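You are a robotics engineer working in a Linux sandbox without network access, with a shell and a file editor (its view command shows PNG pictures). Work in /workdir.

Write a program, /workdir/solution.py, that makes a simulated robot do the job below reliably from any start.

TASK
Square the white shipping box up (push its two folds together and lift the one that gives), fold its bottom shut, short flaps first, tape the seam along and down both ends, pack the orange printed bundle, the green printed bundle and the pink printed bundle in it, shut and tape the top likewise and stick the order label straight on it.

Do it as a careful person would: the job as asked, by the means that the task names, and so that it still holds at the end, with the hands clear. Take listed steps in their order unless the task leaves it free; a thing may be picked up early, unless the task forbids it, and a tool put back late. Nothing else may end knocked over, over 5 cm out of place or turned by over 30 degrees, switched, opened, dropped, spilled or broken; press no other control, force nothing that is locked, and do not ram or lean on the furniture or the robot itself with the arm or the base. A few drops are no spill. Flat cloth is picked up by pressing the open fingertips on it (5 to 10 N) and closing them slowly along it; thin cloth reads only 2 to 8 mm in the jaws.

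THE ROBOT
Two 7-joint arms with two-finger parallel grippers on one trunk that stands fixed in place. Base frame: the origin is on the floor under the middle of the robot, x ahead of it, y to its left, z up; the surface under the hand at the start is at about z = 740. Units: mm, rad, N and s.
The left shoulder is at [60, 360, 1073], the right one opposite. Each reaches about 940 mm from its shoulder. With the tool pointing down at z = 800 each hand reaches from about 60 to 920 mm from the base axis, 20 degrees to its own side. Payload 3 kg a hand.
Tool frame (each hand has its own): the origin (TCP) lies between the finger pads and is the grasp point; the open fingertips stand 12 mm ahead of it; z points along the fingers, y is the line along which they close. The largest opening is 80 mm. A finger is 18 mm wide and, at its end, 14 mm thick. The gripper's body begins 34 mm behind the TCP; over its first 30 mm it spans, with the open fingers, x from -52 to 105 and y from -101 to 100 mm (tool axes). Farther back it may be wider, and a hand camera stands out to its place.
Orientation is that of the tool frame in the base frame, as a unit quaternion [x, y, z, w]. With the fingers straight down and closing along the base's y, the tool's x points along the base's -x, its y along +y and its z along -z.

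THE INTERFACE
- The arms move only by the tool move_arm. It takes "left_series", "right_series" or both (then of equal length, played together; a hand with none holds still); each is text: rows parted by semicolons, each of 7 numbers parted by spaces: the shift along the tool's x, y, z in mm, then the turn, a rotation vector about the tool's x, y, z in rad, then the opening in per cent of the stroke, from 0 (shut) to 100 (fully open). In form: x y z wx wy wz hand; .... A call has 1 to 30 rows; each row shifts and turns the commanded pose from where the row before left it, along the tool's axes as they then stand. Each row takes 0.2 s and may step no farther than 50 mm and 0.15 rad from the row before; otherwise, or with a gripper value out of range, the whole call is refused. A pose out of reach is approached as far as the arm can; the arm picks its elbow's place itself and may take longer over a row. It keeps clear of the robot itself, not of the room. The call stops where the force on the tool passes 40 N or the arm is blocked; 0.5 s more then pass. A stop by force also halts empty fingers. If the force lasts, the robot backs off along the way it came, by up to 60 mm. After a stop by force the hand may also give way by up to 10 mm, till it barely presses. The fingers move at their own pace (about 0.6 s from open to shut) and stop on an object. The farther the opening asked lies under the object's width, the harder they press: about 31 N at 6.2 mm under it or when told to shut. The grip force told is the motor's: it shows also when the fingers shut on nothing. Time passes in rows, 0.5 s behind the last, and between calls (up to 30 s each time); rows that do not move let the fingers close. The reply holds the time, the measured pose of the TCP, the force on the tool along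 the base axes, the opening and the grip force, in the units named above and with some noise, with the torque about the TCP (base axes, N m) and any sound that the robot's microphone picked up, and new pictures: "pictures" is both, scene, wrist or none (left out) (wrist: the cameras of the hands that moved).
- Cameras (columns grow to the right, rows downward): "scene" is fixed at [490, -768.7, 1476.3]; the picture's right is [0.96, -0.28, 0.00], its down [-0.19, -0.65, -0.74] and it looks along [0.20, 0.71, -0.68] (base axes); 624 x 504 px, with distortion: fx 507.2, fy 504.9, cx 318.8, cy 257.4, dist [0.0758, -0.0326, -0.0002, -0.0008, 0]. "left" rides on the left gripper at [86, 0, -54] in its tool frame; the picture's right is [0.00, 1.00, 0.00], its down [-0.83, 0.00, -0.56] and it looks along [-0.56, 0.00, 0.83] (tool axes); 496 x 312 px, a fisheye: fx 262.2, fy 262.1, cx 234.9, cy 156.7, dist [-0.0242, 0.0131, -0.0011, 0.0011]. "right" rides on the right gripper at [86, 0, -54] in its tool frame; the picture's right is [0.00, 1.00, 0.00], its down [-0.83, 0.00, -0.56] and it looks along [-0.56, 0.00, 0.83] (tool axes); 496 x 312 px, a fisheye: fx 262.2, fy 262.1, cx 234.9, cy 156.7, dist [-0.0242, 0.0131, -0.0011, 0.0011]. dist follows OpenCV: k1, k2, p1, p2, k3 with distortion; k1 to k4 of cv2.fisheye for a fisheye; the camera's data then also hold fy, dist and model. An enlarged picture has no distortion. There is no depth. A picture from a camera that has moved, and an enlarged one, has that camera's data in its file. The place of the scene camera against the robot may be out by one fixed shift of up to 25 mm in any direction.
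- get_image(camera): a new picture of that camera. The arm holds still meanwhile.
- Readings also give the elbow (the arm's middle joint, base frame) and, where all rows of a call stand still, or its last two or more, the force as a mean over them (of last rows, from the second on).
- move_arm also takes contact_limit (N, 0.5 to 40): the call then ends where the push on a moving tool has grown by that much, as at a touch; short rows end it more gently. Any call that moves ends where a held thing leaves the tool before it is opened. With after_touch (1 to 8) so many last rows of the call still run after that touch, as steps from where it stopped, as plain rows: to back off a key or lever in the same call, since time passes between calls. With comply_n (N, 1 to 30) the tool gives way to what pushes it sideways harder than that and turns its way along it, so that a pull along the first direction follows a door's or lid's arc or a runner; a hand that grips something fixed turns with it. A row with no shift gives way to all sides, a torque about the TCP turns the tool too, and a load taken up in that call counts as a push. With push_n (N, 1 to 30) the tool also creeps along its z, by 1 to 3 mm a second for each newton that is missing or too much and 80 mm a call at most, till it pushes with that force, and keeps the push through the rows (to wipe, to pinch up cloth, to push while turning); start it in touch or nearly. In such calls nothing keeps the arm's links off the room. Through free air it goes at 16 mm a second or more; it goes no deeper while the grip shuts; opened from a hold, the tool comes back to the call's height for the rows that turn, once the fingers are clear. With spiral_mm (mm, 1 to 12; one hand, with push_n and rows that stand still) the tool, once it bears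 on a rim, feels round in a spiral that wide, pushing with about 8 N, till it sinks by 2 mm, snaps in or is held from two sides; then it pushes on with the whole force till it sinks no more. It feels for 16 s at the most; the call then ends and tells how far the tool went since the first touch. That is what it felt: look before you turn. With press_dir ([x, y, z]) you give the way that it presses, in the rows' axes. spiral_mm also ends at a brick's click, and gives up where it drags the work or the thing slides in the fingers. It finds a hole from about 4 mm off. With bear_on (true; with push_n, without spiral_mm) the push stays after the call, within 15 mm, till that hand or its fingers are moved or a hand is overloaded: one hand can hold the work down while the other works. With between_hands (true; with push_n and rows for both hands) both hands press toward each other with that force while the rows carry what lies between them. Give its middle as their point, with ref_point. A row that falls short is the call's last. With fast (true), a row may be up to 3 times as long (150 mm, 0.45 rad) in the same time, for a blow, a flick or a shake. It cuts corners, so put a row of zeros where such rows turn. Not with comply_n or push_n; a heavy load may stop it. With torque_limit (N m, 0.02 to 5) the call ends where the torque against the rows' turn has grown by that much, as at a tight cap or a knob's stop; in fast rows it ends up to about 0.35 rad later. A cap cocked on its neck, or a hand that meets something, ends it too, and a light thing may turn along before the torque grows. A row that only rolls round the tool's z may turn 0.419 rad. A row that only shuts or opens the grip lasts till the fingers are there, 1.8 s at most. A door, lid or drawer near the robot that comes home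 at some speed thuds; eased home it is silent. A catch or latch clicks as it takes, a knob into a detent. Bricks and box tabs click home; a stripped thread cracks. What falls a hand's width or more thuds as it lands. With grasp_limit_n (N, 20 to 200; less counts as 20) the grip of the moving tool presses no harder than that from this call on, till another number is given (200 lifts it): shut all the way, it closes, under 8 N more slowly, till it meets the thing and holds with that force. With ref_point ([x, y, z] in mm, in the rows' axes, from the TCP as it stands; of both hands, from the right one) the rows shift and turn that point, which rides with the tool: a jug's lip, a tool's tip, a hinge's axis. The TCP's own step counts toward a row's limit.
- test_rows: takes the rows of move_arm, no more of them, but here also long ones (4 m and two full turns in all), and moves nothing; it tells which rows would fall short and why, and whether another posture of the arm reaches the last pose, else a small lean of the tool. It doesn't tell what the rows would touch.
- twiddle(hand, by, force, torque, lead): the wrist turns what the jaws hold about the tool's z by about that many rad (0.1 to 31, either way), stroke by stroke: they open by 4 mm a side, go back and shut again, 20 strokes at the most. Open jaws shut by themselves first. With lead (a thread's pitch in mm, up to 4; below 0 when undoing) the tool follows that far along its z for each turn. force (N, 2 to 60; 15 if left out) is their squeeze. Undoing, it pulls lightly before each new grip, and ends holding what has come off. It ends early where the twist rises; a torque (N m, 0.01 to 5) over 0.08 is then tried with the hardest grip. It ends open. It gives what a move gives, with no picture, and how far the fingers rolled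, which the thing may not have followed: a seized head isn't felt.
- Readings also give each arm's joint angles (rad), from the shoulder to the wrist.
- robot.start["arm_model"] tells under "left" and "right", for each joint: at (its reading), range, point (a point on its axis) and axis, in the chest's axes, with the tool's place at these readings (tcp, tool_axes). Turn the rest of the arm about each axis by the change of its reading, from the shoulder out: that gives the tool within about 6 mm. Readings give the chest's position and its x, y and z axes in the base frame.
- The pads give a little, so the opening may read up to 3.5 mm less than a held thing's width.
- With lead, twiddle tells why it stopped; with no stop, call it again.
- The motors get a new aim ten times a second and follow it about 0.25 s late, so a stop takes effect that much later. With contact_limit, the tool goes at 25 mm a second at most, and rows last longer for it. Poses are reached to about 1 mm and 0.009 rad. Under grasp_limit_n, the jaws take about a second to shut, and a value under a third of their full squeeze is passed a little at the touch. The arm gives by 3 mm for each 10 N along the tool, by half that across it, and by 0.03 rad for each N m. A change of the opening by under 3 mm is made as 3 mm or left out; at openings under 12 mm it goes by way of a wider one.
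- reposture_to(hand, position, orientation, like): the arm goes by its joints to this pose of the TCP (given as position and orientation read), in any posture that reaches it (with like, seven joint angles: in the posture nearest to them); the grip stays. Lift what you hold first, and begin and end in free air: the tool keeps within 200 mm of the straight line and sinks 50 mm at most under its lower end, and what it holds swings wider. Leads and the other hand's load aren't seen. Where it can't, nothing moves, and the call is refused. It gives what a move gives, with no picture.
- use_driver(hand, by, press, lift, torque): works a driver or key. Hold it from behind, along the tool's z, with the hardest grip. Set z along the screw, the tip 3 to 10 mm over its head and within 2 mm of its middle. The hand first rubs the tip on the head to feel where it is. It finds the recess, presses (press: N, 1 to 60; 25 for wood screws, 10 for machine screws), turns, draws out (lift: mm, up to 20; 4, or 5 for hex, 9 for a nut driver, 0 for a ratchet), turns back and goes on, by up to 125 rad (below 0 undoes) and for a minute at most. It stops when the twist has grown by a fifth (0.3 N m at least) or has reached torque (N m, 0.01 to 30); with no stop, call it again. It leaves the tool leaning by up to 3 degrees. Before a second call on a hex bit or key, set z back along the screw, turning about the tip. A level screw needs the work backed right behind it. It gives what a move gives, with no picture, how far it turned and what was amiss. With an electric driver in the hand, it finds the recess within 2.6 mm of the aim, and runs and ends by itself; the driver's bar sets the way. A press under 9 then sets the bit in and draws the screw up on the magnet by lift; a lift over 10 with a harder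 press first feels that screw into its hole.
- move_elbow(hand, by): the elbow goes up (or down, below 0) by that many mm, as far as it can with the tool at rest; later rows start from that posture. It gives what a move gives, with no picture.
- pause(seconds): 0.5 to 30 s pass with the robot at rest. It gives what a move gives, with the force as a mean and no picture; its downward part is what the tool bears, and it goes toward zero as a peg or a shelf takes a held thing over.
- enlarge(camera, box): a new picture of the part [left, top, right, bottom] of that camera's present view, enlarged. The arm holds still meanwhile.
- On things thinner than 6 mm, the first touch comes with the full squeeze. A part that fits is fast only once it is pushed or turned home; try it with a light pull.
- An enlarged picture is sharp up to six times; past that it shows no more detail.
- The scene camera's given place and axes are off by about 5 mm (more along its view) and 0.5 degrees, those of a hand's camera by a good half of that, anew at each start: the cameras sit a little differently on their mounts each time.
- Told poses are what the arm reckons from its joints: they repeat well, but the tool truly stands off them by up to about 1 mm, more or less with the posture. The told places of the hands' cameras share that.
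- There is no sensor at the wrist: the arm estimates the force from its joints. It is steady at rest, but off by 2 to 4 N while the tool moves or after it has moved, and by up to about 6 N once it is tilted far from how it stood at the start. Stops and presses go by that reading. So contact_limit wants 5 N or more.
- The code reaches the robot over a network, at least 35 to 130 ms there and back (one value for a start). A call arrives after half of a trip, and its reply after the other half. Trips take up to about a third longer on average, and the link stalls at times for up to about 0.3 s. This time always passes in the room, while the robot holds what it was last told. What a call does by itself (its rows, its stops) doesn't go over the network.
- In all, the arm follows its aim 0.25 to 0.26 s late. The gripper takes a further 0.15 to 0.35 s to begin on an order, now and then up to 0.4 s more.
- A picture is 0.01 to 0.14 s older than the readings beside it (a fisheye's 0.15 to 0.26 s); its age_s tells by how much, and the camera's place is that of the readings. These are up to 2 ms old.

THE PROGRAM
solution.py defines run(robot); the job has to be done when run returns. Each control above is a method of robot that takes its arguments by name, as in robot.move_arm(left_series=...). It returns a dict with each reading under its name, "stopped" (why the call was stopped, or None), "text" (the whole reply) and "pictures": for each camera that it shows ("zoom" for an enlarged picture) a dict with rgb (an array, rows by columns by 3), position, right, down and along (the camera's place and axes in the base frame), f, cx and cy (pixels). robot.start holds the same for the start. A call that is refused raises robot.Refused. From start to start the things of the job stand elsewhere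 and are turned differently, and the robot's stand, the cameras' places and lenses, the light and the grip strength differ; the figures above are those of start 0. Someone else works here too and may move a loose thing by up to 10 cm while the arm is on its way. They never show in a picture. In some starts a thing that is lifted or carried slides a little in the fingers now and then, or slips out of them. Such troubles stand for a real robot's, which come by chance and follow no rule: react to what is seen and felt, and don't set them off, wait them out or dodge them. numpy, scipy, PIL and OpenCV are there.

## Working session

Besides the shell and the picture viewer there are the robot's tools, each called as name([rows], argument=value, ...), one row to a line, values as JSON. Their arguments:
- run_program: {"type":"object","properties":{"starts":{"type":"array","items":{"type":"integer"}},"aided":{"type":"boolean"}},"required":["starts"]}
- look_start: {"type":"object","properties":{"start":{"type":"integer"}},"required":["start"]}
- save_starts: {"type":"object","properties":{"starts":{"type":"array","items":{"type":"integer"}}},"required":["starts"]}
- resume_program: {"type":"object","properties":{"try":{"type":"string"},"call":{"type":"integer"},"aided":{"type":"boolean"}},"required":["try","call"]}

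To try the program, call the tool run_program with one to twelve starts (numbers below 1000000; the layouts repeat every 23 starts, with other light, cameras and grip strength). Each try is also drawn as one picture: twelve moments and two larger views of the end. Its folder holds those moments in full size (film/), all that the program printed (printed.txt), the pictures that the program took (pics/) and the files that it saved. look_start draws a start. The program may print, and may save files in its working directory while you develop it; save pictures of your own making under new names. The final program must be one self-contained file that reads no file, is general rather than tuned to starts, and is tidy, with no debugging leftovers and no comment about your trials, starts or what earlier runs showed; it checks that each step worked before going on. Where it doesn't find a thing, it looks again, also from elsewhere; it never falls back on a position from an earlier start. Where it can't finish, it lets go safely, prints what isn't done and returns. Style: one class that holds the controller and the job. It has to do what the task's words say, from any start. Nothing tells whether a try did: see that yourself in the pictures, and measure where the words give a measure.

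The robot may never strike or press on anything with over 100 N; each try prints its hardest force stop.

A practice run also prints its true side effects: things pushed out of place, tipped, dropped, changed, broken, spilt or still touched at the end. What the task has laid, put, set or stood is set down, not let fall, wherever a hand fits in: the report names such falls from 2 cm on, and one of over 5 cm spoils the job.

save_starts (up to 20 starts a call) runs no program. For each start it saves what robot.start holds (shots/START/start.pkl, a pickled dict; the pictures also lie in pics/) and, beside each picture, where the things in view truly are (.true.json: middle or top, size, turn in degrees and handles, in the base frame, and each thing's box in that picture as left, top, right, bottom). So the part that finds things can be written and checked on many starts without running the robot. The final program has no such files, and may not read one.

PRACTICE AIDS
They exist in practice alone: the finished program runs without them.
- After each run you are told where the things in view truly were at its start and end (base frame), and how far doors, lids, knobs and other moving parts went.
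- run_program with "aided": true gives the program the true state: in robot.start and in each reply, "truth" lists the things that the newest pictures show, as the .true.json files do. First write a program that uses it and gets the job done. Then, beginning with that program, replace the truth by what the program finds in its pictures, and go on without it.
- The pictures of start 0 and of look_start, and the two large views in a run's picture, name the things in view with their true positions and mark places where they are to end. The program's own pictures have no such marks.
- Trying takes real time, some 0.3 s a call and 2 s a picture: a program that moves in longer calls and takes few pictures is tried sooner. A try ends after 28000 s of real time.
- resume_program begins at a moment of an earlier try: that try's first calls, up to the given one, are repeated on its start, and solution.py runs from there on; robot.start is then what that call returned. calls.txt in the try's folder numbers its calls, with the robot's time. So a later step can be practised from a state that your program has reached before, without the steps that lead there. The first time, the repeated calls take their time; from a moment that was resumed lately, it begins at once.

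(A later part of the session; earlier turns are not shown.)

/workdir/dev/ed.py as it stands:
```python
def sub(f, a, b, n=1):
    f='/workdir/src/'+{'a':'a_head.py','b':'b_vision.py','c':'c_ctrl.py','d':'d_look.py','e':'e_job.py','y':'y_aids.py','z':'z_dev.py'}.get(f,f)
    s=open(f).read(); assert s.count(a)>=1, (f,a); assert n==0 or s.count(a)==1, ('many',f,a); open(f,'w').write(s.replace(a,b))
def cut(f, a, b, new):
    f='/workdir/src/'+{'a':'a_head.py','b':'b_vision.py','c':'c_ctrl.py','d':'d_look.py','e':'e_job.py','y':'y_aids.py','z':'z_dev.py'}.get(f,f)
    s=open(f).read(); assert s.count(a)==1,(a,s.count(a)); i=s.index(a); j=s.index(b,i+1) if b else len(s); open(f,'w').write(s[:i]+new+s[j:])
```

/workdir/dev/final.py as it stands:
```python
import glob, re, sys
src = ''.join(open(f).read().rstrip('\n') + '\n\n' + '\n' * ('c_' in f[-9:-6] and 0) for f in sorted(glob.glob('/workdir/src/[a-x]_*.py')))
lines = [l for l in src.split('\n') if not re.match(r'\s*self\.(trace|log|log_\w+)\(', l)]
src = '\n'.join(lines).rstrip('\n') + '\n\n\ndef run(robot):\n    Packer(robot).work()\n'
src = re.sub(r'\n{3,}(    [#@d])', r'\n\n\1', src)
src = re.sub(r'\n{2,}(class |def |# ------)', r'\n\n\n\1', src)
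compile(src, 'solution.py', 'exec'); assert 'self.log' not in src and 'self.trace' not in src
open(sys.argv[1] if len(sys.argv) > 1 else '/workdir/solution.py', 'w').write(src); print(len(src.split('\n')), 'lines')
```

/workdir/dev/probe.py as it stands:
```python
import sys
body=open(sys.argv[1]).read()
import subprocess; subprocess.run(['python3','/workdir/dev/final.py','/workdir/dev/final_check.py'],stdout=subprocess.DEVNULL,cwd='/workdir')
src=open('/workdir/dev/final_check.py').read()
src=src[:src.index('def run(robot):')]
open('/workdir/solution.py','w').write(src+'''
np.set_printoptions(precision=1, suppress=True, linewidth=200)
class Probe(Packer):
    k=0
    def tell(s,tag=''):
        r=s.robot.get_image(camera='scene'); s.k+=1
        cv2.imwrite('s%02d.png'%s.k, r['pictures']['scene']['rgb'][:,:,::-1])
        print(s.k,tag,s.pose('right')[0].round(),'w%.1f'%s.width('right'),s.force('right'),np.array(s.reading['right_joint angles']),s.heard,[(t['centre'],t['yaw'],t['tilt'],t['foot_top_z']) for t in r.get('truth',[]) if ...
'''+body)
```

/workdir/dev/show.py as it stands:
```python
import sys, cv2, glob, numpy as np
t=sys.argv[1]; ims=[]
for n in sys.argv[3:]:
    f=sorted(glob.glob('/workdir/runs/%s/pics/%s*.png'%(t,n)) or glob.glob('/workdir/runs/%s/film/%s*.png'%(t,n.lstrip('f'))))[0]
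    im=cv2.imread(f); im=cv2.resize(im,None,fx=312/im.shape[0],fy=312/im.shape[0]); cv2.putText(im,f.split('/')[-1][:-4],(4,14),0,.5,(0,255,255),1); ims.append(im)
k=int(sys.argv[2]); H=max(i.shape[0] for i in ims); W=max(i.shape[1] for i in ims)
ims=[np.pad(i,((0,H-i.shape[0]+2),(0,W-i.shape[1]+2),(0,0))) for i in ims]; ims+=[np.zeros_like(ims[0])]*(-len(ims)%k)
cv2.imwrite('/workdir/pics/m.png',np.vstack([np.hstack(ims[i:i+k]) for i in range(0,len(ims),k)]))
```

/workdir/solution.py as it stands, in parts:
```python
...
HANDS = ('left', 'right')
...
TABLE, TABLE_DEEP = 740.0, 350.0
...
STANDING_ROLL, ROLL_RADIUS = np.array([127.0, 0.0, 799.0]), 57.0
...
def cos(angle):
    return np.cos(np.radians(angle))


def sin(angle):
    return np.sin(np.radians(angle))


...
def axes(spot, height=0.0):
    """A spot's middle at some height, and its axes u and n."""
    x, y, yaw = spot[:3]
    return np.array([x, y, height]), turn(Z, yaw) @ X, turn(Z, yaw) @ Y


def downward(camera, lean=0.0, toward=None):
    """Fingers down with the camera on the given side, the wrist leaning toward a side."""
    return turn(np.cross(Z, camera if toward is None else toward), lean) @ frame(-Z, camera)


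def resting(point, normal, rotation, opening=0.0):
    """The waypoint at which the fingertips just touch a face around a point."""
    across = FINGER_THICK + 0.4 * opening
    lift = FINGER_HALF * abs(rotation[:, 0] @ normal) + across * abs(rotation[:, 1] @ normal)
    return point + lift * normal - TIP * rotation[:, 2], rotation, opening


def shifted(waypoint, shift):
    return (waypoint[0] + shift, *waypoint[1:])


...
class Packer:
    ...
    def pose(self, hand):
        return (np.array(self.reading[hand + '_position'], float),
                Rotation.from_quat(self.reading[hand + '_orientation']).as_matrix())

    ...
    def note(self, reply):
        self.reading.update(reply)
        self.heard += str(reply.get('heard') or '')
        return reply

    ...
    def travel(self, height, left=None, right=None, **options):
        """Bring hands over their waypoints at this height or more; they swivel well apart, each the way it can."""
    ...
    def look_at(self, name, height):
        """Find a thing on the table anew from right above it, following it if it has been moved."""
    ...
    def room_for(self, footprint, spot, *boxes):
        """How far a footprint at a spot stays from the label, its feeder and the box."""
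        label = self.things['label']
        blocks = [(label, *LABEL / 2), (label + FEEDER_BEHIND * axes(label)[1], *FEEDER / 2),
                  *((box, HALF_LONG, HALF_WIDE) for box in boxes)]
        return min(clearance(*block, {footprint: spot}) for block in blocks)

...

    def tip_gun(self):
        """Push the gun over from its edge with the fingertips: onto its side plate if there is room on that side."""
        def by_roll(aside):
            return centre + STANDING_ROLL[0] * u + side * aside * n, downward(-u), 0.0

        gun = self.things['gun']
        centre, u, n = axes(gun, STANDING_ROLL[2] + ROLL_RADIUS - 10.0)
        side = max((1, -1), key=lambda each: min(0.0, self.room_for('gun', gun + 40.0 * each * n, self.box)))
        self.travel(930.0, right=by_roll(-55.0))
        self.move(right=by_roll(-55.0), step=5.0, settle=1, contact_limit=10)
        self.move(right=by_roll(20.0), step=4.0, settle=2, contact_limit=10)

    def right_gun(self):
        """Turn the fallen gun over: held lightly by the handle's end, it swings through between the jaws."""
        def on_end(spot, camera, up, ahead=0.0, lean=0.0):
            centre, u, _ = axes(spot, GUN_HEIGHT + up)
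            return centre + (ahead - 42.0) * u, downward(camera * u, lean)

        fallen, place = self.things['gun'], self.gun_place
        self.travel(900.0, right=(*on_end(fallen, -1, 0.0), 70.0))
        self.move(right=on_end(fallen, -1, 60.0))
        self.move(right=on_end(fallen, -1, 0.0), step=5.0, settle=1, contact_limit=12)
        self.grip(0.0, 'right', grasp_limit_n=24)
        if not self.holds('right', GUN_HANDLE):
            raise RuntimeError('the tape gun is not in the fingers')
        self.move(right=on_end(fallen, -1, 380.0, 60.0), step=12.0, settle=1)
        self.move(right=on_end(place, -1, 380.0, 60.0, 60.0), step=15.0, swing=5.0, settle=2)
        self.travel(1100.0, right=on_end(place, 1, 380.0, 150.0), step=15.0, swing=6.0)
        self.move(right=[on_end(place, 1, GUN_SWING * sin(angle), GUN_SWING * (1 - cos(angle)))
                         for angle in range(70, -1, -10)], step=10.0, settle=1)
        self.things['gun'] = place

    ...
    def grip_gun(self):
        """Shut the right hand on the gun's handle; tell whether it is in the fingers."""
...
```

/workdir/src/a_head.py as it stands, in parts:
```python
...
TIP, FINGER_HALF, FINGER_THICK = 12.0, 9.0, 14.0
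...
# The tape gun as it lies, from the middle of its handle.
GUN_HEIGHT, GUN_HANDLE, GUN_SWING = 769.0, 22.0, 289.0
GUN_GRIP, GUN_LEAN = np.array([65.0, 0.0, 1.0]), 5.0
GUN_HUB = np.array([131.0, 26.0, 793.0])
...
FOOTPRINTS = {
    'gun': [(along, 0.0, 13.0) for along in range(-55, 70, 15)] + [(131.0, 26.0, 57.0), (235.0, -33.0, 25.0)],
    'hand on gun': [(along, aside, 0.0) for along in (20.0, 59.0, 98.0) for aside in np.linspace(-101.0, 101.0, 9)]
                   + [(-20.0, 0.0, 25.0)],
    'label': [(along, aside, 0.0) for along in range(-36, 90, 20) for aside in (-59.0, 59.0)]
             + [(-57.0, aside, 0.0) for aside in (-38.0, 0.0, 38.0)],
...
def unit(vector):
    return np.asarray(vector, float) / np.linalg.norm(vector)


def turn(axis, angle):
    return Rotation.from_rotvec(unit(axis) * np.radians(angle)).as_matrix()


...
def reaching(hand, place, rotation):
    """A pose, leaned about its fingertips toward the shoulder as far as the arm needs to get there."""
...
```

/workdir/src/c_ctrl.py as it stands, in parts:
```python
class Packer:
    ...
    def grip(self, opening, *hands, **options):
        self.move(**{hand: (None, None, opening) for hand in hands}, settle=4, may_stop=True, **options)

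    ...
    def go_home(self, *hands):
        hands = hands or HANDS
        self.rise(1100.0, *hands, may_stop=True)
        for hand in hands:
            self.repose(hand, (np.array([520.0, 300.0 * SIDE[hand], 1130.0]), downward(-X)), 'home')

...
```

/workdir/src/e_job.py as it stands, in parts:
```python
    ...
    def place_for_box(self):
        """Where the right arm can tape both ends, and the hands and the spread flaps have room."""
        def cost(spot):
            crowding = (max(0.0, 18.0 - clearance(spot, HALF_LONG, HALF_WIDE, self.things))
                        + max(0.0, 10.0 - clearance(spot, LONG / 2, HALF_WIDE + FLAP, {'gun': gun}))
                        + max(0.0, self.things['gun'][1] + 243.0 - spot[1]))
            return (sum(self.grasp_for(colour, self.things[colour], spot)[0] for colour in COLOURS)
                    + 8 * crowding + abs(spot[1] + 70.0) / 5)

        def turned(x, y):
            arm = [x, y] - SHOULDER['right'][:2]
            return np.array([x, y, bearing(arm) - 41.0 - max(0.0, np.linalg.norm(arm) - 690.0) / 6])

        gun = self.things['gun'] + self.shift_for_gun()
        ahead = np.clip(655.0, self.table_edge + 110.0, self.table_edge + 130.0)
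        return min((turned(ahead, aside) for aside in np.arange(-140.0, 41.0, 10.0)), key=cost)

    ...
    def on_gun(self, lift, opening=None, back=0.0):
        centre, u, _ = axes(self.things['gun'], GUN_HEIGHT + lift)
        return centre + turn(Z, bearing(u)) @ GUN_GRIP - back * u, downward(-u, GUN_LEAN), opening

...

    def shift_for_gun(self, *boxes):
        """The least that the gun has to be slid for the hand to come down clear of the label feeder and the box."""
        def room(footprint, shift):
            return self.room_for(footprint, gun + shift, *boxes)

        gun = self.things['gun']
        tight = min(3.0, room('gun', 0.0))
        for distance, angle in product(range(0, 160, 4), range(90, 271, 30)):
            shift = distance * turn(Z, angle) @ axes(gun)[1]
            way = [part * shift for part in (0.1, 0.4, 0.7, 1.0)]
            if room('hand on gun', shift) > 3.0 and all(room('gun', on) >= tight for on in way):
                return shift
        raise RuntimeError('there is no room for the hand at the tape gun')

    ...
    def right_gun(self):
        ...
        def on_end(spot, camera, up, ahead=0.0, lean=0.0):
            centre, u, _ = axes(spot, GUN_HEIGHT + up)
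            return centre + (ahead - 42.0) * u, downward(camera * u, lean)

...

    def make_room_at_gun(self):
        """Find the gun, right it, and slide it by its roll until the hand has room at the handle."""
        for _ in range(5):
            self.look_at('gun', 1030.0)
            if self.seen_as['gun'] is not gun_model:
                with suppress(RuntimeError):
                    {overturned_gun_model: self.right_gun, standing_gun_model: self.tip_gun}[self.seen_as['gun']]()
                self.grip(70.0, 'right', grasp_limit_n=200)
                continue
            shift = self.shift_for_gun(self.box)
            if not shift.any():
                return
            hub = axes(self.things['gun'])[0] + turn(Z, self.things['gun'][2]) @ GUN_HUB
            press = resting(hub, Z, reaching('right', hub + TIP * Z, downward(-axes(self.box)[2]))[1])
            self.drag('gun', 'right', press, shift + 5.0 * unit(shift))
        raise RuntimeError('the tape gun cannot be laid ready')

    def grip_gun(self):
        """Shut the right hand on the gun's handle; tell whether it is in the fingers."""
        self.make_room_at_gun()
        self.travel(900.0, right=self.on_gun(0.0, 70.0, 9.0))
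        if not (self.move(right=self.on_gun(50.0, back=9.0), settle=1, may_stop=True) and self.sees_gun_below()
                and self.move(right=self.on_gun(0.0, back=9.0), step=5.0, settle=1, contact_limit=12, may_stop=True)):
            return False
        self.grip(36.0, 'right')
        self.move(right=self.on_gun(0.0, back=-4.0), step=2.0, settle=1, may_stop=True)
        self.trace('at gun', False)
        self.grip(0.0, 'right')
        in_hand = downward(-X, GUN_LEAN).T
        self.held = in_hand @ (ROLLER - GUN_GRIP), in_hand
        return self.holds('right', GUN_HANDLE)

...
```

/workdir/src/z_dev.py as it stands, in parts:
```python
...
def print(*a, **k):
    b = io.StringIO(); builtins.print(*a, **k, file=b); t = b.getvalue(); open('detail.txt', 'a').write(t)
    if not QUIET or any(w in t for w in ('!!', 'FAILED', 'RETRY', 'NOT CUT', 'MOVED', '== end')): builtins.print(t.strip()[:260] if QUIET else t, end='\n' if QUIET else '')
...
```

```bash
cd /workdir/dev; cat > tmp_e.py <<'E'
from ed import *
cut('e','    def tip_gun(self):','    def right_gun(self):','''    def tip_gun(self):
        """Lay the gun over from its edge, onto its side plate if there is room on that side.

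        A push would only slide it, so the fingertips press on the rim of the roll and swing it round its foot.
        """
        gun, height = self.things['gun'], STANDING_ROLL[2] + ROLL_RADIUS
        centre, u, n = axes(gun, height)
        way = max((n, -n), key=lambda side: min(0.0, self.room_for('gun', gun + 40.0 * side, self.box)))
        press = resting(centre + STANDING_ROLL[0] * u + 24.0 * way, Z, downward(-u))
        self.travel(930.0, right=press)
        self.move(right=shifted(press, 20.0 * Z), step=15.0, settle=1, contact_limit=10)
        self.press('right', 30.0, 8.0)
        self.move(right=[shifted(self.aim['right'], (height - TABLE) * (sin(over) * way + (cos(over) - 1.0) * Z))
                         for over in range(5, 50, 5)], step=5.0, settle=2)

''')
E
python3 tmp_e.py
cat > p1.py <<'E'
class Q(Probe):
    def move(s,*a,**k):
        if s.watch and isinstance(k.get('right'),list) and len(k['right'])>5:
            w=k.pop('right'); k['settle']=0
            for x in w: s.move(right=x,**k)
            return True
        r=super().move(*a,**k)
        if s.watch: s.tell()
        return r
def run(robot):
    p=Q(robot); p.watch=False; p.note(robot.pause(seconds=0.5)); p.aim={h:p.pose(h) for h in HANDS}; p.opening={'left':0.,'right':70.}
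    p.things={'gun':np.array([703.4,-350.4,-8.5]),'label':np.array([737,-538,9.])}; p.gun_place=p.things['gun']; p.box=np.array([690,-68,-16.])
    p.look_at('gun',1030.); print(p.things['gun'], p.seen_as['gun'].__name__)
    p.watch=True
    p.tip_gun()
    p.watch=False
    try: print(p.grip_gun(), p.things['gun'], p.reading['right_gripper_force'])
    except RuntimeError as e: print(e)
    p.tell()
E
python3 probe.py p1.py; sed -n 108,116p ../solution.py
```

```text
    """Fingers down with the camera on the given side, the wrist leaning toward a side."""
    return turn(np.cross(Z, camera if toward is None else toward), lean) @ frame(-Z, camera)


def resting(point, normal, rotation, opening=0.0):
    """The waypoint at which the fingertips just touch a face around a point."""
    across = FINGER_THICK + 0.4 * opening
    lift = FINGER_HALF * abs(rotation[:, 0] @ normal) + across * abs(rotation[:, 1] @ normal)
    return point + lift * normal - TIP * rotation[:, 2], rotation, opening
```

resume_program(try="129_start226", call=113, aided=true)

```text
start 226: the program ran to its end; ended at 436 s after 75 calls; force stops 2, the hardest at 40 N; side effects: order box back bottom is still touched; order box front bottom is still touched; tape gun is still touched; picture: runs/131_start226/film.png
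truly, at the start (base frame, mm): white shipping box middle [682.0, -6.0, 742.0], turned -83.0 degrees; orange printed bundle middle [747.0, 210.0, 754.0], turned 3.0 degrees; white shipping box inside top [642.0, -11.0, 823.0], turned -83.0 degrees; green printed bundle middle [927.0, 296.0, 754.0], turned -178.0 degrees; pink printed bundle middle [785.0, 449.0, 754.0], turned -8.0 degrees; order label middle [737.0, -538.0, 815.0], turned -81.0 degrees; white shipping box back bottom flap middle [615.0, -175.0, 751.0], turned to 0.0 degrees (shut 90.0, open 0.0); white shipping box right bottom flap middle [625.0, -229.0, 745.0], turned to -0.0 degrees (shut 90.0, open 0.0); white shipping box left bottom flap middle [593.0, 39.0, 748.0], turned to 0.0 degrees (shut 90.0, open 0.0); white shipping box left wall middle [675.0, 49.0, 748.0], turned to 2.0 degrees (shut 90.0, open 0.0); white shipping box back wall middle [700.0, -165.0, 751.0], turned to 178.0 degrees (shut 90.0, open 0.0); white shipping box front bottom flap middle [596.0, -16.0, 742.0], turned to 0.0 degrees (shut 90.0, open 0.0); white shipping box right wall middle [707.0, -220.0, 745.0], turned to 2.0 degrees (shut 90.0, open 0.0); white shipping box left top flap middle [757.0, 59.0, 748.0], turned to 0.0 degrees (shut 90.0, open 0.0)
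truly, at the end (base frame, mm): white shipping box middle [668.0, -149.0, 866.0], turned -16.0 degrees; orange printed bundle middle [747.0, 210.0, 754.0], turned 3.0 degrees; white shipping box inside top [690.0, -71.0, 906.0], turned -16.0 degrees; green printed bundle middle [927.0, 296.0, 754.0], turned -178.0 degrees; pink printed bundle middle [785.0, 449.0, 754.0], turned -8.0 degrees; order label middle [737.0, -538.0, 815.0], turned -81.0 degrees; white shipping box left bottom flap middle [599.0, -45.0, 906.0], turned to 93.3 degrees (shut 90.0, open 0.0); red tape gun middle [786.0, -341.0, 769.0], turned -2.0 degrees; white shipping box left wall middle [560.0, -33.0, 866.0], turned to 89.1 degrees (shut 90.0, open 0.0); white shipping box front bottom flap middle [678.0, -112.0, 925.0], turned to 71.0 degrees (shut 90.0, open 0.0); white shipping box back bottom flap middle [704.0, -30.0, 923.0], turned to 74.6 degrees (shut 90.0, open 0.0); white shipping box left top flap middle [560.0, -33.0, 784.0], turned to 0.0 degrees (shut 90.0, open 0.0); white shipping box back wall middle [715.0, 7.0, 867.0], turned to 90.9 degrees (shut 90.0, open 0.0); label feeder middle [763.0, -534.0, 777.0], turned -81.0 degrees; white shipping box front top flap middle [668.0, -148.0, 780.0], turned to 1.5 degrees (shut 90.0, open 0.0); white shipping box right top flap middle [823.0, -109.0, 784.0], turned to -0.0 degrees (shut 90.0, open 0.0)
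truly, parts that move: white shipping box back bottom flap turns from 90 (shut) to 0 (open) degrees: 0 at the start, 0 to 90.4 on the way, 74.6 at the end; white shipping box right bottom flap turns from 90 (shut) to 0 (open) degrees: -0 at the start, -0 to 92.7 on the way, 92.3 at the end; white shipping box left bottom flap turns from 90 (shut) to 0 (open) degrees: 0 at the start, 0 to 93.4 on the way, 93.3 at the end; white shipping box left wall turns from 90 (shut) to 0 (open) degrees: 2 at the start, 2 to 89.5 on the way, 89.1 at the end; white shipping box back wall turns from 90 (shut) to 0 (open) degrees: 178 at the start, 90.5 to 178 on the way, 90.9 at the end; white shipping box front bottom flap turns from 90 (shut) to 0 (open) degrees: 0 at the start, 0 to 90.5 on the way, 71 at the end; white shipping box right wall turns from 90 (shut) to 0 (open) degrees: 2 at the start, 2 to 89.5 on the way, 89.1 at the end; white shipping box left top flap turns from 90 (shut) to 0 (open) degrees: 0 at the start, 0 to 0 on the way, 0 at the end
[ 672.8 -395.4   -0.6] standing_gun_model
1  [ 799. -373.  929.] w0.0 [ 0.9 -0.6 -0.5] [ 0.   0.8 -0.   1.3  0.   1.1 -0. ]  [([777.0, -397.0, 786.0], 0.0, 90, [706.0, 865.0])]
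2  [ 799. -373.  887.] w0.0 [ 1.  -1.9 -0.8] [ 0.   0.8 -0.   1.3  0.   1.  -0. ]  [([777.0, -397.0, 786.0], 0.0, 90, [706.0, 865.0])]
3  [ 800. -373.  865.] w0.0 [ 0.6 -0.6  1.1] [ 0.   0.8 -0.   1.3  0.   1.  -0. ]  [([778.0, -397.0, 786.0], 0.0, 90, [706.0, 865.0])]
4  [ 801. -373.  865.] w0.0 [-0.5 -0.4  4.1] [ 0.   0.8 -0.   1.3  0.   1.  -0. ]  [([778.0, -397.0, 786.0], 0.0, 90, [706.0, 865.0])]
5  [ 802. -364.  864.] w0.0 [-0.8 -1.3  4.5] [ 0.   0.8 -0.   1.3  0.   1.  -0. ]  [([779.0, -393.0, 787.0], 0.0, 85, [705.0, 868.0])]
6  [ 802. -353.  863.] w0.0 [-1.9 -0.9  5.3] [ 0.   0.8 -0.   1.3  0.   1.   0. ]  [([779.0, -389.0, 788.0], 1.0, 80, [705.0, 871.0])]
7  [ 801. -344.  858.] w0.0 [ 0.8 -0.6 -0.3] [ 0.   0.9 -0.   1.3  0.   1.   0. ]  [([776.0, -391.0, 788.0], -2.0, 67, [704.0, 873.0])]
8  [ 800. -334.  856.] w0.0 [ 1.1 -0.9 -1.5] [ 0.1  0.9 -0.   1.3  0.   1.   0. ]  [([776.0, -391.0, 788.0], -2.0, 67, [704.0, 873.0])]
9  [ 801. -325.  851.] w0.0 [ 1.7 -1.1 -1.3] [ 0.1  0.9 -0.   1.3  0.   0.9  0. ]  [([776.0, -391.0, 788.0], -2.0, 67, [704.0, 873.0])]
10  [ 800. -316.  847.] w0.0 [ 1.7 -1.2 -0.6] [ 0.1  0.9 -0.   1.3  0.   0.9  0.1]  [([776.0, -391.0, 788.0], -2.0, 67, [704.0, 873.0])]
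11  [ 801. -307.  841.] w0.0 [ 1.2 -1.3 -1. ] [ 0.1  0.9 -0.   1.3  0.   0.9  0.1]  [([776.0, -391.0, 788.0], -2.0, 67, [704.0, 873.0])]
12  [ 801. -299.  835.] w0.0 [ 1.8 -0.9  0.2] [ 0.1  0.9 -0.   1.3  0.   0.9  0.1]  [([776.0, -391.0, 788.0], -2.0, 67, [704.0, 873.0])]
13  [ 801. -292.  828.] w0.0 [ 1.7 -0.4  0.1] [ 0.1  0.9 -0.   1.3  0.   0.9  0.1]  [([776.0, -391.0, 788.0], -2.0, 67, [704.0, 873.0])]
True [ 688.2 -357.    -1.7] 23.3
14  [ 758. -358.  769.] w22.0 [ 0.4 -1.5 -0.3] [ 0.   0.8 -0.   1.6  0.   0.6  0. ]  [([786.0, -341.0, 769.0], -1.0, 0, [740.0, 798.0])]
```

```bash
cd /workdir; tail -n +114 runs/131_start226/calls.txt | cut -c1-120 | tr '\n' ';'; ls runs/131_start226/pics/*right.png | xargs -n1 basename | tr '\n' ' '; cd dev; python3 - <<'E'
import cv2,glob,numpy as np
ims=[cv2.resize(cv2.imread('/workdir/runs/131_start226/s%02d.png'%k)[260:460,290:530],None,fx=1.6,fy=1.6) for k in (3,6,7)]
a=np.hstack(ims)
fs=sorted(glob.glob('/workdir/runs/131_start226/pics/*right.png'))[-4:-1]
b=np.hstack([cv2.imread(f)[:,56:440] for f in fs]); print(fs)
cv2.imwrite('/workdir/pics/m.png',np.vstack([a,b]))
E
```

```text
114 310.5 s pause;115 312.6 s move_arm;116 312.7 s get_image;117 314.9 s move_arm;118 316.6 s reposture_to;119 318.6 s move_arm;120 318.6 s get_image;121 321.8 s move_arm;122 321.9 s get_image;123 324.4 s move_arm;124 324.4 s get_image;125 326.8 s move_arm;126 326.9 s get_image;127 328.0 s move_arm;128 328.1 s get_image;129 329.3 s move_arm;130 329.3 s get_image;131 330.5 s move_arm;132 330.6 s get_image;133 332.5 s move_arm;134 332.6 s get_image;135 333.8 s move_arm;136 333.8 s get_image;137 335.0 s move_arm;138 335.1 s get_image;139 336.2 s move_arm;140 336.3 s get_image;141 337.5 s move_arm;142 337.6 s get_image;143 338.7 s move_arm;144 338.8 s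 get_image;145 340.0 s move_arm;146 340.0 s get_image;147 342.6 s move_arm;148 342.7 s get_image;149 345.4 s move_arm;150 347.9 s move_arm;151 349.9 s move_arm;152 351.1 s move_arm;153 357.4 s move_arm;154 359.6 s move_arm;155 362.3 s move_arm;156 362.4 s get_image;157 367.2 s move_arm;158 373.2 s move_arm;159 375.4 s move_arm;160 376.6 s move_arm;161 377.7 s move_arm;162 380.0 s move_arm;163 383.6 s move_arm;164 383.6 s get_image;165 387.1 s move_arm;166 393.1 s move_arm;167 395.2 s move_arm;168 396.4 s move_arm;169 397.9 s move_arm;170 400.0 s move_arm;171 403.6 s move_arm;172 403.6 s get_image;173 407.2 s move_arm;174 413.2 s move_arm;175 415.3 s move_arm;176 416.5 s move_arm;177 418.1 s move_arm;178 420.4 s move_arm;179 423.9 s move_arm;180 424.0 s get_image;181 426.1 s move_arm;182 427.3 s move_arm;183 427.4 s get_image;184 430.2 s move_arm;185 432.2 s move_arm;186 434.3 s move_arm;187 436.3 s move_arm;188 436.3 s get_image;141_right.png 145_right.png 173_right.png 182_right.png 191_right.png 200_right.png 209_right.png 212_right.png ['/workdir/runs/131_start226/pics/191_right.png', '/workdir/runs/131_start226/pics/200_right.png', '/workdir/runs/131_start226/pics/209_right.png']
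```

View /workdir/pics/m.png

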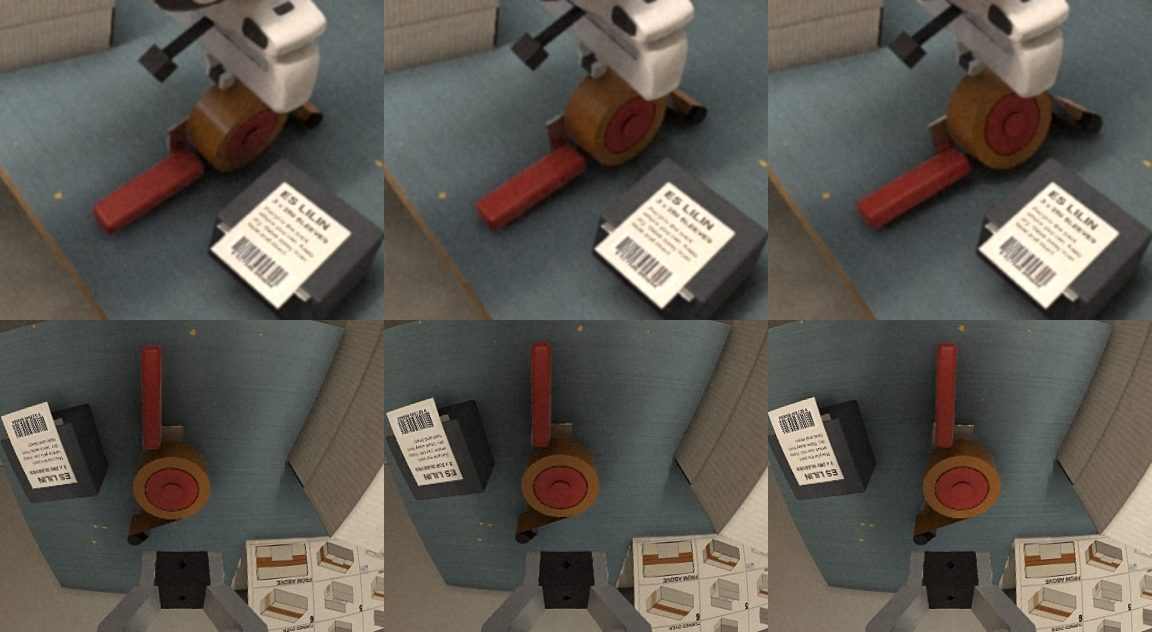

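```bash
cd /workdir/dev; cat > tmp_e.py <<'E'
from ed import *
sub('e','''until the hand has room at the handle."""
        for _ in range(5):''','''until the hand has room at the handle."""
        for _ in range(8):''')
E
python3 tmp_e.py
cat > drop_common.py <<'E'
import traceback
class Q(Probe):
    log=''
    def note(s,r):
        if r.get('stopped') and 'touch' not in r['stopped'] and 'contact' not in r['stopped']:
            s.log+=' [STOP %s %s]'%(r['stopped'][:70],[f.name+':%d'%f.lineno for f in traceback.extract_stack()[-5:-2]])
        for t in r.get('truth') or []:
            if 'gun' in t['name']: s.true=(t['centre'],t['yaw'],t['tilt'])
        return super().note(r)
    def look_at(s,name,h):
        s.true=None
        try: super().look_at(name,h)
        finally: s.log+=' |%s'%(s.true,)
        s.log+=' %s%s'%(s.seen_as[name].__name__[:3],s.things[name].round())
    def drag(s,name,hand,press,shift):
        s.log+=' drag%s'%shift[:2].round(); super().drag(name,hand,press,shift)
def cycles(p,seed,count):
    rng=np.random.default_rng(seed)
    for k in range(count):
        try: ok=p.grip_gun() or p.grip_gun()
        except RuntimeError as e: ok=False; p.log+=' ERR '+str(e)
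        print(k,ok,p.log,flush=True); p.log=''
        if not ok: p.tell(); return
        if np.linalg.norm((p.things['gun']-p.gun_place)[:2])>30 or abs(p.things['gun'][2]-p.gun_place[2])>15:
            p.move(right=p.on_gun(150.),step=15.); p.things['gun']=p.gun_place; p.move(right=p.on_gun(150.),step=15.,swing=5.)
        h,pitch,roll=rng.uniform(120,300),rng.uniform(0,50),rng.uniform(-25,25)
        w=p.on_gun(h); _,u,n=axes(p.things['gun'])
        p.move(right=w,step=15.); p.move(right=(w[0],turn(u,roll)@turn(n,min(pitch,np.degrees(np.arcsin(min(1,(h-40)/200)))))@w[1]),swing=5.)
        p.grip(70.,'right'); p.held=None; p.log='h%.0f p%.0f r%.0f'%(h,pitch,roll)
        p.go_home('right')
E
cat drop_common.py > p1.py; cat >> p1.py <<'E'
def run(robot):
    p=Q(robot); p.note(robot.pause(seconds=0.5)); p.aim={h:p.pose(h) for h in HANDS}; p.opening={'left':0.,'right':70.}
    p.things={'gun':np.array([703.4,-350.4,-8.5]),'label':np.array([737,-538,9.])}; p.gun_place=p.things['gun']; p.box=np.array([690,-68,-16.])
    cycles(p,1,16)
E
python3 probe.py p1.py
```

```text
(no output)
```

resume_program(try="129_start226", call=113, aided=true)

```text
start 226: the program ran to its end; ended at 770 s after 232 calls; force stops 0; side effects: order box back bottom is still touched; order box front bottom is still touched; order label is still touched; picture: runs/132_start226/film.png
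truly, at the start (base frame, mm): white shipping box middle [682.0, -6.0, 742.0], turned -83.0 degrees; orange printed bundle middle [747.0, 210.0, 754.0], turned 3.0 degrees; white shipping box inside top [642.0, -11.0, 823.0], turned -83.0 degrees; green printed bundle middle [927.0, 296.0, 754.0], turned -178.0 degrees; pink printed bundle middle [785.0, 449.0, 754.0], turned -8.0 degrees; order label middle [737.0, -538.0, 815.0], turned -81.0 degrees; white shipping box back bottom flap middle [615.0, -175.0, 751.0], turned to 0.0 degrees (shut 90.0, open 0.0); white shipping box right bottom flap middle [625.0, -229.0, 745.0], turned to -0.0 degrees (shut 90.0, open 0.0); white shipping box left bottom flap middle [593.0, 39.0, 748.0], turned to 0.0 degrees (shut 90.0, open 0.0); white shipping box left wall middle [675.0, 49.0, 748.0], turned to 2.0 degrees (shut 90.0, open 0.0); white shipping box back wall middle [700.0, -165.0, 751.0], turned to 178.0 degrees (shut 90.0, open 0.0); white shipping box front bottom flap middle [596.0, -16.0, 742.0], turned to 0.0 degrees (shut 90.0, open 0.0); white shipping box right wall middle [707.0, -220.0, 745.0], turned to 2.0 degrees (shut 90.0, open 0.0); white shipping box left top flap middle [757.0, 59.0, 748.0], turned to 0.0 degrees (shut 90.0, open 0.0)
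truly, at the end (base frame, mm): white shipping box middle [669.0, -150.0, 867.0], turned -15.0 degrees; orange printed bundle middle [747.0, 210.0, 754.0], turned 3.0 degrees; white shipping box inside top [689.0, -71.0, 906.0], turned -15.0 degrees; green printed bundle middle [927.0, 296.0, 754.0], turned -178.0 degrees; pink printed bundle middle [785.0, 449.0, 754.0], turned -8.0 degrees; order label middle [737.0, -538.0, 816.0], turned -81.0 degrees; white shipping box left bottom flap middle [599.0, -48.0, 906.0], turned to 93.0 degrees (shut 90.0, open 0.0); white shipping box left wall middle [560.0, -36.0, 866.0], turned to 87.6 degrees (shut 90.0, open 0.0); white shipping box front bottom flap middle [678.0, -115.0, 930.0], turned to 63.4 degrees (shut 90.0, open 0.0); white shipping box back bottom flap middle [707.0, -30.0, 928.0], turned to 68.0 degrees (shut 90.0, open 0.0); label feeder middle [763.0, -534.0, 777.0], turned -81.0 degrees; red tape gun middle [730.0, -420.0, 767.0], turned 47.0 degrees; white shipping box left top flap middle [561.0, -36.0, 784.0], turned to 0.0 degrees (shut 90.0, open 0.0); white shipping box back wall middle [717.0, 7.0, 867.0], turned to 92.4 degrees (shut 90.0, open 0.0); white shipping box right bottom flap middle [786.0, -95.0, 907.0], turned to 91.9 degrees (shut 90.0, open 0.0); white shipping box front top flap middle [669.0, -149.0, 780.0], turned to 1.5 degrees (shut 90.0, open 0.0)
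truly, parts that move: white shipping box back bottom flap turns from 90 (shut) to 0 (open) degrees: 0 at the start, 0 to 90.4 on the way, 68 at the end; white shipping box right bottom flap turns from 90 (shut) to 0 (open) degrees: -0 at the start, -0 to 92.6 on the way, 91.9 at the end; white shipping box left bottom flap turns from 90 (shut) to 0 (open) degrees: 0 at the start, 0 to 93.4 on the way, 93 at the end; white shipping box left wall turns from 90 (shut) to 0 (open) degrees: 2 at the start, 2 to 89.5 on the way, 87.6 at the end; white shipping box back wall turns from 90 (shut) to 0 (open) degrees: 178 at the start, 90.5 to 178 on the way, 92.4 at the end; white shipping box front bottom flap turns from 90 (shut) to 0 (open) degrees: 0 at the start, 0 to 90.5 on the way, 63.4 at the end; white shipping box right wall turns from 90 (shut) to 0 (open) degrees: 2 at the start, 2 to 89.5 on the way, 87.6 at the end; white shipping box left top flap turns from 90 (shut) to 0 (open) degrees: 0 at the start, 0 to 0 on the way, 0 at the end
l changed by as muc ['drag:1738', 'drag:584', 'press:577']] |([761.0, -345.0, 769.0], 9.0, 0) gun[ 669. -376.    9.]
3 True h269 p20 r2 |([753.0, -382.0, 769.0], 5.0, 0) gun[ 659. -407.    6.] drag[-3. 33.] [STOP stopped in row 8 (right hand): the force on the tool changed by as muc ['drag:1738', 'drag:584', 'press:577']] |([751.0, -351.0, 769.0], 6.0, 0) gun[ 657. -376.    6.]
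4 True h125 p38 r2 |([756.0, -363.0, 769.0], 1.0, 0) gun[ 661. -381.    2.] drag[-0. 13.] [STOP stopped in row 8 (right hand): the force on the tool changed by as muc ['drag:1738', 'drag:584', 'press:577']] |([756.0, -352.0, 769.0], 1.0, 0) gun[ 660. -370.    2.]
5 True h179 p39 r-10 |([740.0, -383.0, 769.0], 2.0, 0) gun[ 644. -402.    2.] drag[-1. 33.] [STOP stopped in row 8 (right hand): the force on the tool changed by as muc ['drag:1738', 'drag:584', 'press:577']] |([739.0, -351.0, 769.0], 2.0, 0) gun[ 644. -371.    3.]
6 False h202 p7 r-5 |([730.0, -420.0, 767.0], 47.0, 176) ove[ 651. -474.   48.] [STOP stopped in row 13 (right hand): the force on the tool changed by as mu ['grip_gun:1243', 'make_room_at_gun:1230', 'right_gun:1213']] |None ove[ 650. -474.   48.] [STOP stopped in row 13 (right hand): the force on the tool changed by as mu ['grip_gun:1243', 'make_room_at_gun:1230', 'right_gun:1213']] |None ove[ 650. -474.   48.] [STOP stopped in row 13 (right hand): the force on the tool changed by as mu ['grip_gun:1243', 'make_room_at_gun:1230', 'right_gun:1213']] |None ove[ 650. -474.   48.] [STOP stopped in row 13 (right hand): the force on the tool changed by as mu ['grip_gun:1243', 'make_room_at_gun:1230', 'right_gun:1213']] |None ove[ 650. -474.   48.] [STOP stopped in row 11 (right hand): the force on the tool changed by as mu ['grip_gun:1243', 'make_room_at_gun:1230', 'right_gun:1213']] |None ove[ 650. -474.   48.] [STOP stopped in row 12 (right hand): the force on the tool changed by as mu ['grip_gun:1243', 'make_room_at_gun:1230', 'right_gun:1213']] |None ove[ 650. -474.   48.] [STOP stopped in row 13 (right hand): the force on the tool changed by as mu ['grip_gun:1243', 'make_room_at_gun:1230', 'right_gun:1213']] |None ove[ 650. -474.   48.] [STOP stopped in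 row 13 (right hand): the force on the tool changed by as mu ['grip_gun:1243', 'make_room_at_gun:1230', 'right_gun:1213']] ERR the tape gun cannot be laid ready
1  [ 623. -505.  780.] w56.1 [ 0.8 -0.1  1.3] [-0.4  0.6  0.1  2.1 -0.2  0.5 -1. ] thud, thudthudthud [([730.0, -420.0, 767.0], 47.0, 176, [727.0, 808.0])]
```

```bash
cd /workdir; sed 's/\[STOP[^]]*\]\]/./g' runs/132_start226/printed.txt | head -4 | cut -c1-600; python3 dev/show.py 132_start226 2 $(ls runs/132_start226/pics/*right.png | xargs -n1 basename | tail -8 | head -1 | cut -c1-3) ; python3 - <<'E'
import cv2,numpy as np
a=cv2.imread('/workdir/pics/m.png'); b=cv2.imread('/workdir/runs/132_start226/s01.png')[180:494,200:624]
cv2.imwrite('/workdir/pics/m.png',np.hstack([a[:,:498],b]))
E
```

```text
0 True  |([777.0, -397.0, 786.0], 0.0, 90) sta[ 673. -395.   -1.] . |([777.0, -384.0, 769.0], 0.0, 0) gun[ 681. -399.   -0.] drag[ 0. 37.] . |([779.0, -348.0, 769.0], 0.0, 0) gun[ 682. -364.   -0.]
1 True h212 p48 r-18 |([646.0, -440.0, 769.0], 16.0, 0) gun[ 559. -480.   16.] drag[-9.  2.] . |([638.0, -438.0, 769.0], 16.0, 0) gun[ 551. -478.   16.]
2 True h291 p16 r-4 |([763.0, -366.0, 769.0], 9.0, 0) gun[ 669. -396.    9.] drag[-3. 21.] . |([761.0, -345.0, 769.0], 9.0, 0) gun[ 669. -376.    9.]
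3 True h269 p20 r2 |([753.0, -382.0, 769.0], 5.0, 0) gun[ 659. -407.    6.] drag[-3. 33.] . |([751.0, -351.0, 769.0], 6.0, 0) gun[ 657. -376.    6.]
```

View /workdir/pics/m.png

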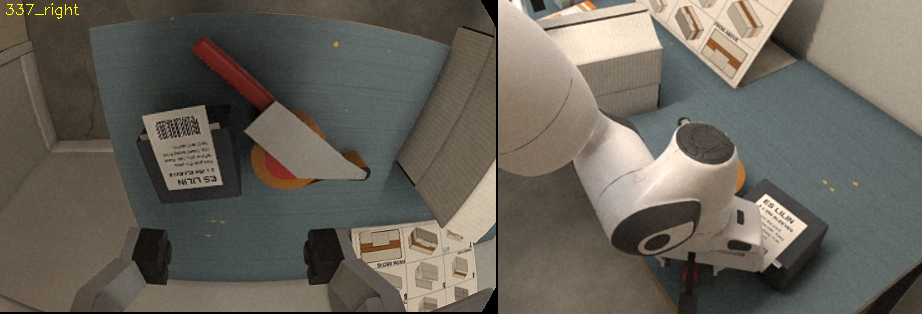

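```bash
cd /workdir/dev; cat > tmp_e.py <<'E'
from ed import *
cut('a',"""    'gun': [(along, 0.0, 13.0)""","""    'label': [(along, aside, 0.0)""","""    **{name: [(along, 0.0, 13.0) for along in range(-55, 70, 15)] + [(131.0, 26.0 * up, 57.0), (235.0, -33.0 * up, 25.0)]
       for name, up in (('gun', 1), ('overturned gun', -1))},
    **{'hand on ' + name: [(grip + along, aside, 0.0) for along in (-39, 0, 39) for aside in np.linspace(-101, 101, 9)]
       + [(grip - 79.0, 0.0, 25.0)] for name, grip in (('gun', 59.0), ('overturned gun', GUN_END))},
""")
sub('a',"GUN_HEIGHT, GUN_HANDLE, GUN_SWING = 769.0, 22.0, 289.0","GUN_HEIGHT, GUN_HANDLE, GUN_END, GUN_SWING = 769.0, 22.0, -42.0, 289.0")
sub('e',"centre + (ahead - 42.0) * u","centre + (GUN_END + ahead) * u")
cut('e','    def shift_for_gun(self, *boxes):','    def tip_gun(self):','''    def shift_for_gun(self, lying, *boxes):
        """The least that the gun has to be slid for the hand to come down clear of the label feeder and the box."""
        def room(footprint, shift):
            return self.room_for(footprint, gun + shift, *boxes)

        gun = self.things['gun']
        tight, (centre, u, _) = min(3.0, room(lying, 0.0)), axes(gun)
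        for distance, angle in product(range(0, 160, 4), range(90, 271, 30)):
            shift = distance * turn(Z, angle) @ u
            way = [part * shift for part in (0.1, 0.4, 0.7, 1.0)]
            on_table = shift[0] >= 0.0 or (centre + GUN_HUB[0] * u + shift)[0] > self.table_edge + 80.0
            if on_table and room('hand on ' + lying, shift) > 3.0 and all(room(lying, on) >= tight for on in way):
                return shift
        raise RuntimeError('there is no room for the hand at the tape gun')

    def on_roll(self, point):
        """The waypoint of the shut fingertips on the gun's roll, the hand lying along the box."""
        return resting(point, Z, reaching('right', point + TIP * Z, downward(-axes(self.box)[2]))[1])

''')
sub('e',"self.shift_for_gun()","self.shift_for_gun('gun')")
sub('e',"press = resting(centre + STANDING_ROLL[0] * u + 24.0 * way, Z, downward(-u))","press = self.on_roll(centre + STANDING_ROLL[0] * u + 21.0 * way)")
sub('e',"for over in range(5, 50, 5)], step=5.0, settle=2)","for over in range(5, 45, 5)], step=5.0, settle=2, contact_limit=20)")
cut('e','    def make_room_at_gun(self):','    def grip_gun(self):','''    def make_room_at_gun(self):
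        """Find the gun, right it if it has fallen, and slide it by its roll until the hand has room at the handle."""
        for _ in range(9):
            self.look_at('gun', 1030.0)
            gun, standing = self.things['gun'], self.seen_as['gun'] is standing_gun_model
            lying, up = ('gun', 1) if self.seen_as['gun'] is gun_model else ('overturned gun', -1)
            shift = np.zeros(3) if standing else self.shift_for_gun(lying, self.box)
            if lying == 'gun' and not shift.any():
                return
            with suppress(RuntimeError):
                if shift.any():
                    hub = axes(gun)[0] + turn(Z, gun[2]) @ (GUN_HUB * [1, up, 1])
                    self.drag('gun', 'right', self.on_roll(hub), shift + 5.0 * unit(shift))
                elif standing:
                    self.tip_gun()
                else:
                    self.right_gun()
            self.grip(70.0, 'right', grasp_limit_n=200)
        raise RuntimeError('the tape gun cannot be laid ready')

''')
E
python3 tmp_e.py
sed -i "s/'touch' not in r\['stopped'\] and 'contact' not in r\['stopped'\]/'press' not in [f.name for f in traceback.extract_stack()]/; s/r\['stopped'\]\[:70\]/r['stopped'][11:17]+r['stopped'][-40:]/; s/extract_stack()\[-5:-2\]/extract_stack()[-3:-2]/" drop_common.py
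cat drop_common.py > p1.py; cat >> p1.py <<'E'
def run(robot):
    p=Q(robot); p.note(robot.pause(seconds=0.5)); p.aim={h:p.pose(h) for h in HANDS}; p.opening={'left':0.,'right':70.}
    p.gun_place=np.array([690,-360,-5.]); p.things={'gun':np.array([651,-474,48.]),'label':np.array([737,-538,9.])};  p.box=np.array([690,-70,-15.]); p.table_edge=540.
    cycles(p,2,20)
E
python3 probe.py p1.py; grep -n get_image ../runs/132_start226/calls.txt | tail -12 | tr '\n' ';'
```

```text
278:278 642.8 s get_image;281:281 645.9 s get_image;294:294 669.2 s get_image;298:298 675.0 s get_image;304:304 687.5 s get_image;310:310 699.9 s get_image;316:316 712.2 s get_image;322:322 724.5 s get_image;328:328 736.6 s get_image;334:334 748.8 s get_image;340:340 761.1 s get_image;345:345 769.9 s get_image;
```

resume_program(try="132_start226", call=294, aided=true)

```text
start 226: the program ran to its end; ended at 1250 s after 217 calls; force stops 0; side effects: order box back bottom is still touched; order box front bottom is still touched; picture: runs/133_start226/film.png
truly, at the start (base frame, mm): white shipping box middle [682.0, -6.0, 742.0], turned -83.0 degrees; orange printed bundle middle [747.0, 210.0, 754.0], turned 3.0 degrees; white shipping box inside top [642.0, -11.0, 823.0], turned -83.0 degrees; green printed bundle middle [927.0, 296.0, 754.0], turned -178.0 degrees; pink printed bundle middle [785.0, 449.0, 754.0], turned -8.0 degrees; order label middle [737.0, -538.0, 815.0], turned -81.0 degrees; white shipping box back bottom flap middle [615.0, -175.0, 751.0], turned to 0.0 degrees (shut 90.0, open 0.0); white shipping box right bottom flap middle [625.0, -229.0, 745.0], turned to -0.0 degrees (shut 90.0, open 0.0); white shipping box left bottom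 flap middle [593.0, 39.0, 748.0], turned to 0.0 degrees (shut 90.0, open 0.0); white shipping box left wall middle [675.0, 49.0, 748.0], turned to 2.0 degrees (shut 90.0, open 0.0); white shipping box back wall middle [700.0, -165.0, 751.0], turned to 178.0 degrees (shut 90.0, open 0.0); white shipping box front bottom flap middle [596.0, -16.0, 742.0], turned to 0.0 degrees (shut 90.0, open 0.0); white shipping box right wall middle [707.0, -220.0, 745.0], turned to 2.0 degrees (shut 90.0, open 0.0); white shipping box left top flap middle [757.0, 59.0, 748.0], turned to 0.0 degrees (shut 90.0, open 0.0)
truly, at the end (base frame, mm): white shipping box middle [669.0, -143.0, 866.0], turned -13.0 degrees; orange printed bundle middle [747.0, 210.0, 754.0], turned 3.0 degrees; white shipping box inside top [688.0, -63.0, 906.0], turned -13.0 degrees; green printed bundle middle [927.0, 296.0, 754.0], turned -178.0 degrees; pink printed bundle middle [785.0, 449.0, 754.0], turned -8.0 degrees; order label middle [737.0, -538.0, 815.0], turned -81.0 degrees; white shipping box left bottom flap middle [597.0, -44.0, 906.0], turned to 92.6 degrees (shut 90.0, open 0.0); red tape gun middle [727.0, -374.0, 787.0], turned -23.0 degrees; white shipping box left wall middle [558.0, -33.0, 866.0], turned to 87.6 degrees (shut 90.0, open 0.0); white shipping box front bottom flap middle [678.0, -108.0, 930.0], turned to 63.7 degrees (shut 90.0, open 0.0); white shipping box back bottom flap middle [704.0, -23.0, 926.0], turned to 70.3 degrees (shut 90.0, open 0.0); white shipping box left top flap middle [558.0, -33.0, 784.0], turned to 0.0 degrees (shut 90.0, open 0.0); white shipping box back wall middle [713.0, 15.0, 867.0], turned to 92.4 degrees (shut 90.0, open 0.0); white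 shipping box front top flap middle [670.0, -142.0, 780.0], turned to 1.0 degrees (shut 90.0, open 0.0); label feeder middle [763.0, -534.0, 777.0], turned -81.0 degrees; white shipping box back top flap middle [713.0, 14.0, 780.0], turned to 1.0 degrees (shut 90.0, open 0.0)
truly, parts that move: white shipping box back bottom flap turns from 90 (shut) to 0 (open) degrees: 0 at the start, 0 to 90.4 on the way, 70.3 at the end; white shipping box right bottom flap turns from 90 (shut) to 0 (open) degrees: -0 at the start, -0 to 92.6 on the way, 91.5 at the end; white shipping box left bottom flap turns from 90 (shut) to 0 (open) degrees: 0 at the start, 0 to 93.4 on the way, 92.6 at the end; white shipping box left wall turns from 90 (shut) to 0 (open) degrees: 2 at the start, 2 to 89.5 on the way, 87.6 at the end; white shipping box back wall turns from 90 (shut) to 0 (open) degrees: 178 at the start, 90.5 to 178 on the way, 92.4 at the end; white shipping box front bottom flap turns from 90 (shut) to 0 (open) degrees: 0 at the start, 0 to 90.5 on the way, 63.7 at the end; white shipping box right wall turns from 90 (shut) to 0 (open) degrees: 2 at the start, 2 to 89.5 on the way, 87.6 at the end; white shipping box left top flap turns from 90 (shut) to 0 (open) degrees: 0 at the start, 0 to 0 on the way, 0 at the end
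0 True  |None ove[ 650. -473.   48.] drag[-51. -16.] |([676.0, -437.0, 767.0], 47.0, 175) ove[ 596. -490.   47.] |([807.0, -367.0, 769.0], -7.0, 0) gun[ 710. -371.   -7.] drag[ 3. 25.] |([810.0, -343.0, 769.0], -7.0, 0) gun[ 713. -346.   -7.]
1 True h167 p15 r16 |([808.0, -407.0, 767.0], 29.0, 176) ove[ 715. -434.   29.] drag[-37.  67.] |([773.0, -352.0, 767.0], 37.0, 176) ove[ 684. -391.   37.] drag[-25.  -3.] |([744.0, -354.0, 767.0], 37.0, 176) ove[ 655. -394.   37.] [STOP row 12e commanded pose is now the measured one ['right_gun:1226']] |([803.0, -253.0, 789.0], -40.0, 90) sta[ 721. -187.  -40.] |([764.0, -307.0, 769.0], -61.0, 0) gun[ 701. -232.  -60.]
2 True h137 p30 r11 |([728.0, -375.0, 769.0], 7.0, 0) gun[ 634. -401.    7.] drag[-3. 21.] |([726.0, -355.0, 769.0], 7.0, 0) gun[ 633. -382.    7.]
3 False h154 p3 r-11 |([727.0, -374.0, 787.0], -23.0, 37) sta[ 666. -363.  -29.] |([727.0, -374.0, 787.0], -23.0, 37) sta[ 630. -348.  -28.] |([727.0, -374.0, 787.0], -23.0, 37) sta[ 645. -352.  -23.] |([727.0, -374.0, 787.0], -23.0, 37) sta[ 629. -348.  -28.] |([727.0, -374.0, 787.0], -23.0, 37) sta[ 629. -347.  -28.] |([727.0, -374.0, 787.0], -23.0, 37) sta[ 629. -347.  -27.] |([727.0, -374.0, 787.0], -23.0, 37) sta[ 626. -346.  -28.] |([727.0, -374.0, 787.0], -23.0, 37) sta[ 642. -351.  -22.] |([727.0, -374.0, 787.0], -23.0, 37) sta[ 623. -344.  -27.] ERR the tape gun cannot be laid ready
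1  [ 780. -317.  831.] w55.8 [1.3 0.4 0.3] [-0.   0.8  0.1  1.5 -0.1  0.9 -1.2] thud [([727.0, -374.0, 787.0], -23.0, 37, [692.0, 882.0])]
```

```bash
cd /workdir; python3 dev/show.py 133_start226 2 $(ls runs/133_start226/pics/*right.png | xargs -n1 basename | tail -2 | cut -c1-3) ; python3 - <<'E'
import cv2,numpy as np
a=cv2.imread('/workdir/pics/m.png'); b=cv2.imread('/workdir/runs/133_start226/s01.png')[180:494,200:624]
cv2.imwrite('/workdir/pics/m.png',np.hstack([cv2.resize(a[:250,100:400],(377,314)),cv2.resize(a[:250,598:898],(377,314)),b]))
E
ls runs/133_start226/pics/*right.png | xargs -n1 basename | tail -16 | tr '\n' ' '
```

```text
446_right.png 449_right.png 463_right.png 467_right.png 476_right.png 480_right.png 493_right.png 500_right.png 508_right.png 515_right.png 523_right.png 530_right.png 537_right.png 545_right.png 549_right.png 556_right.png 
```

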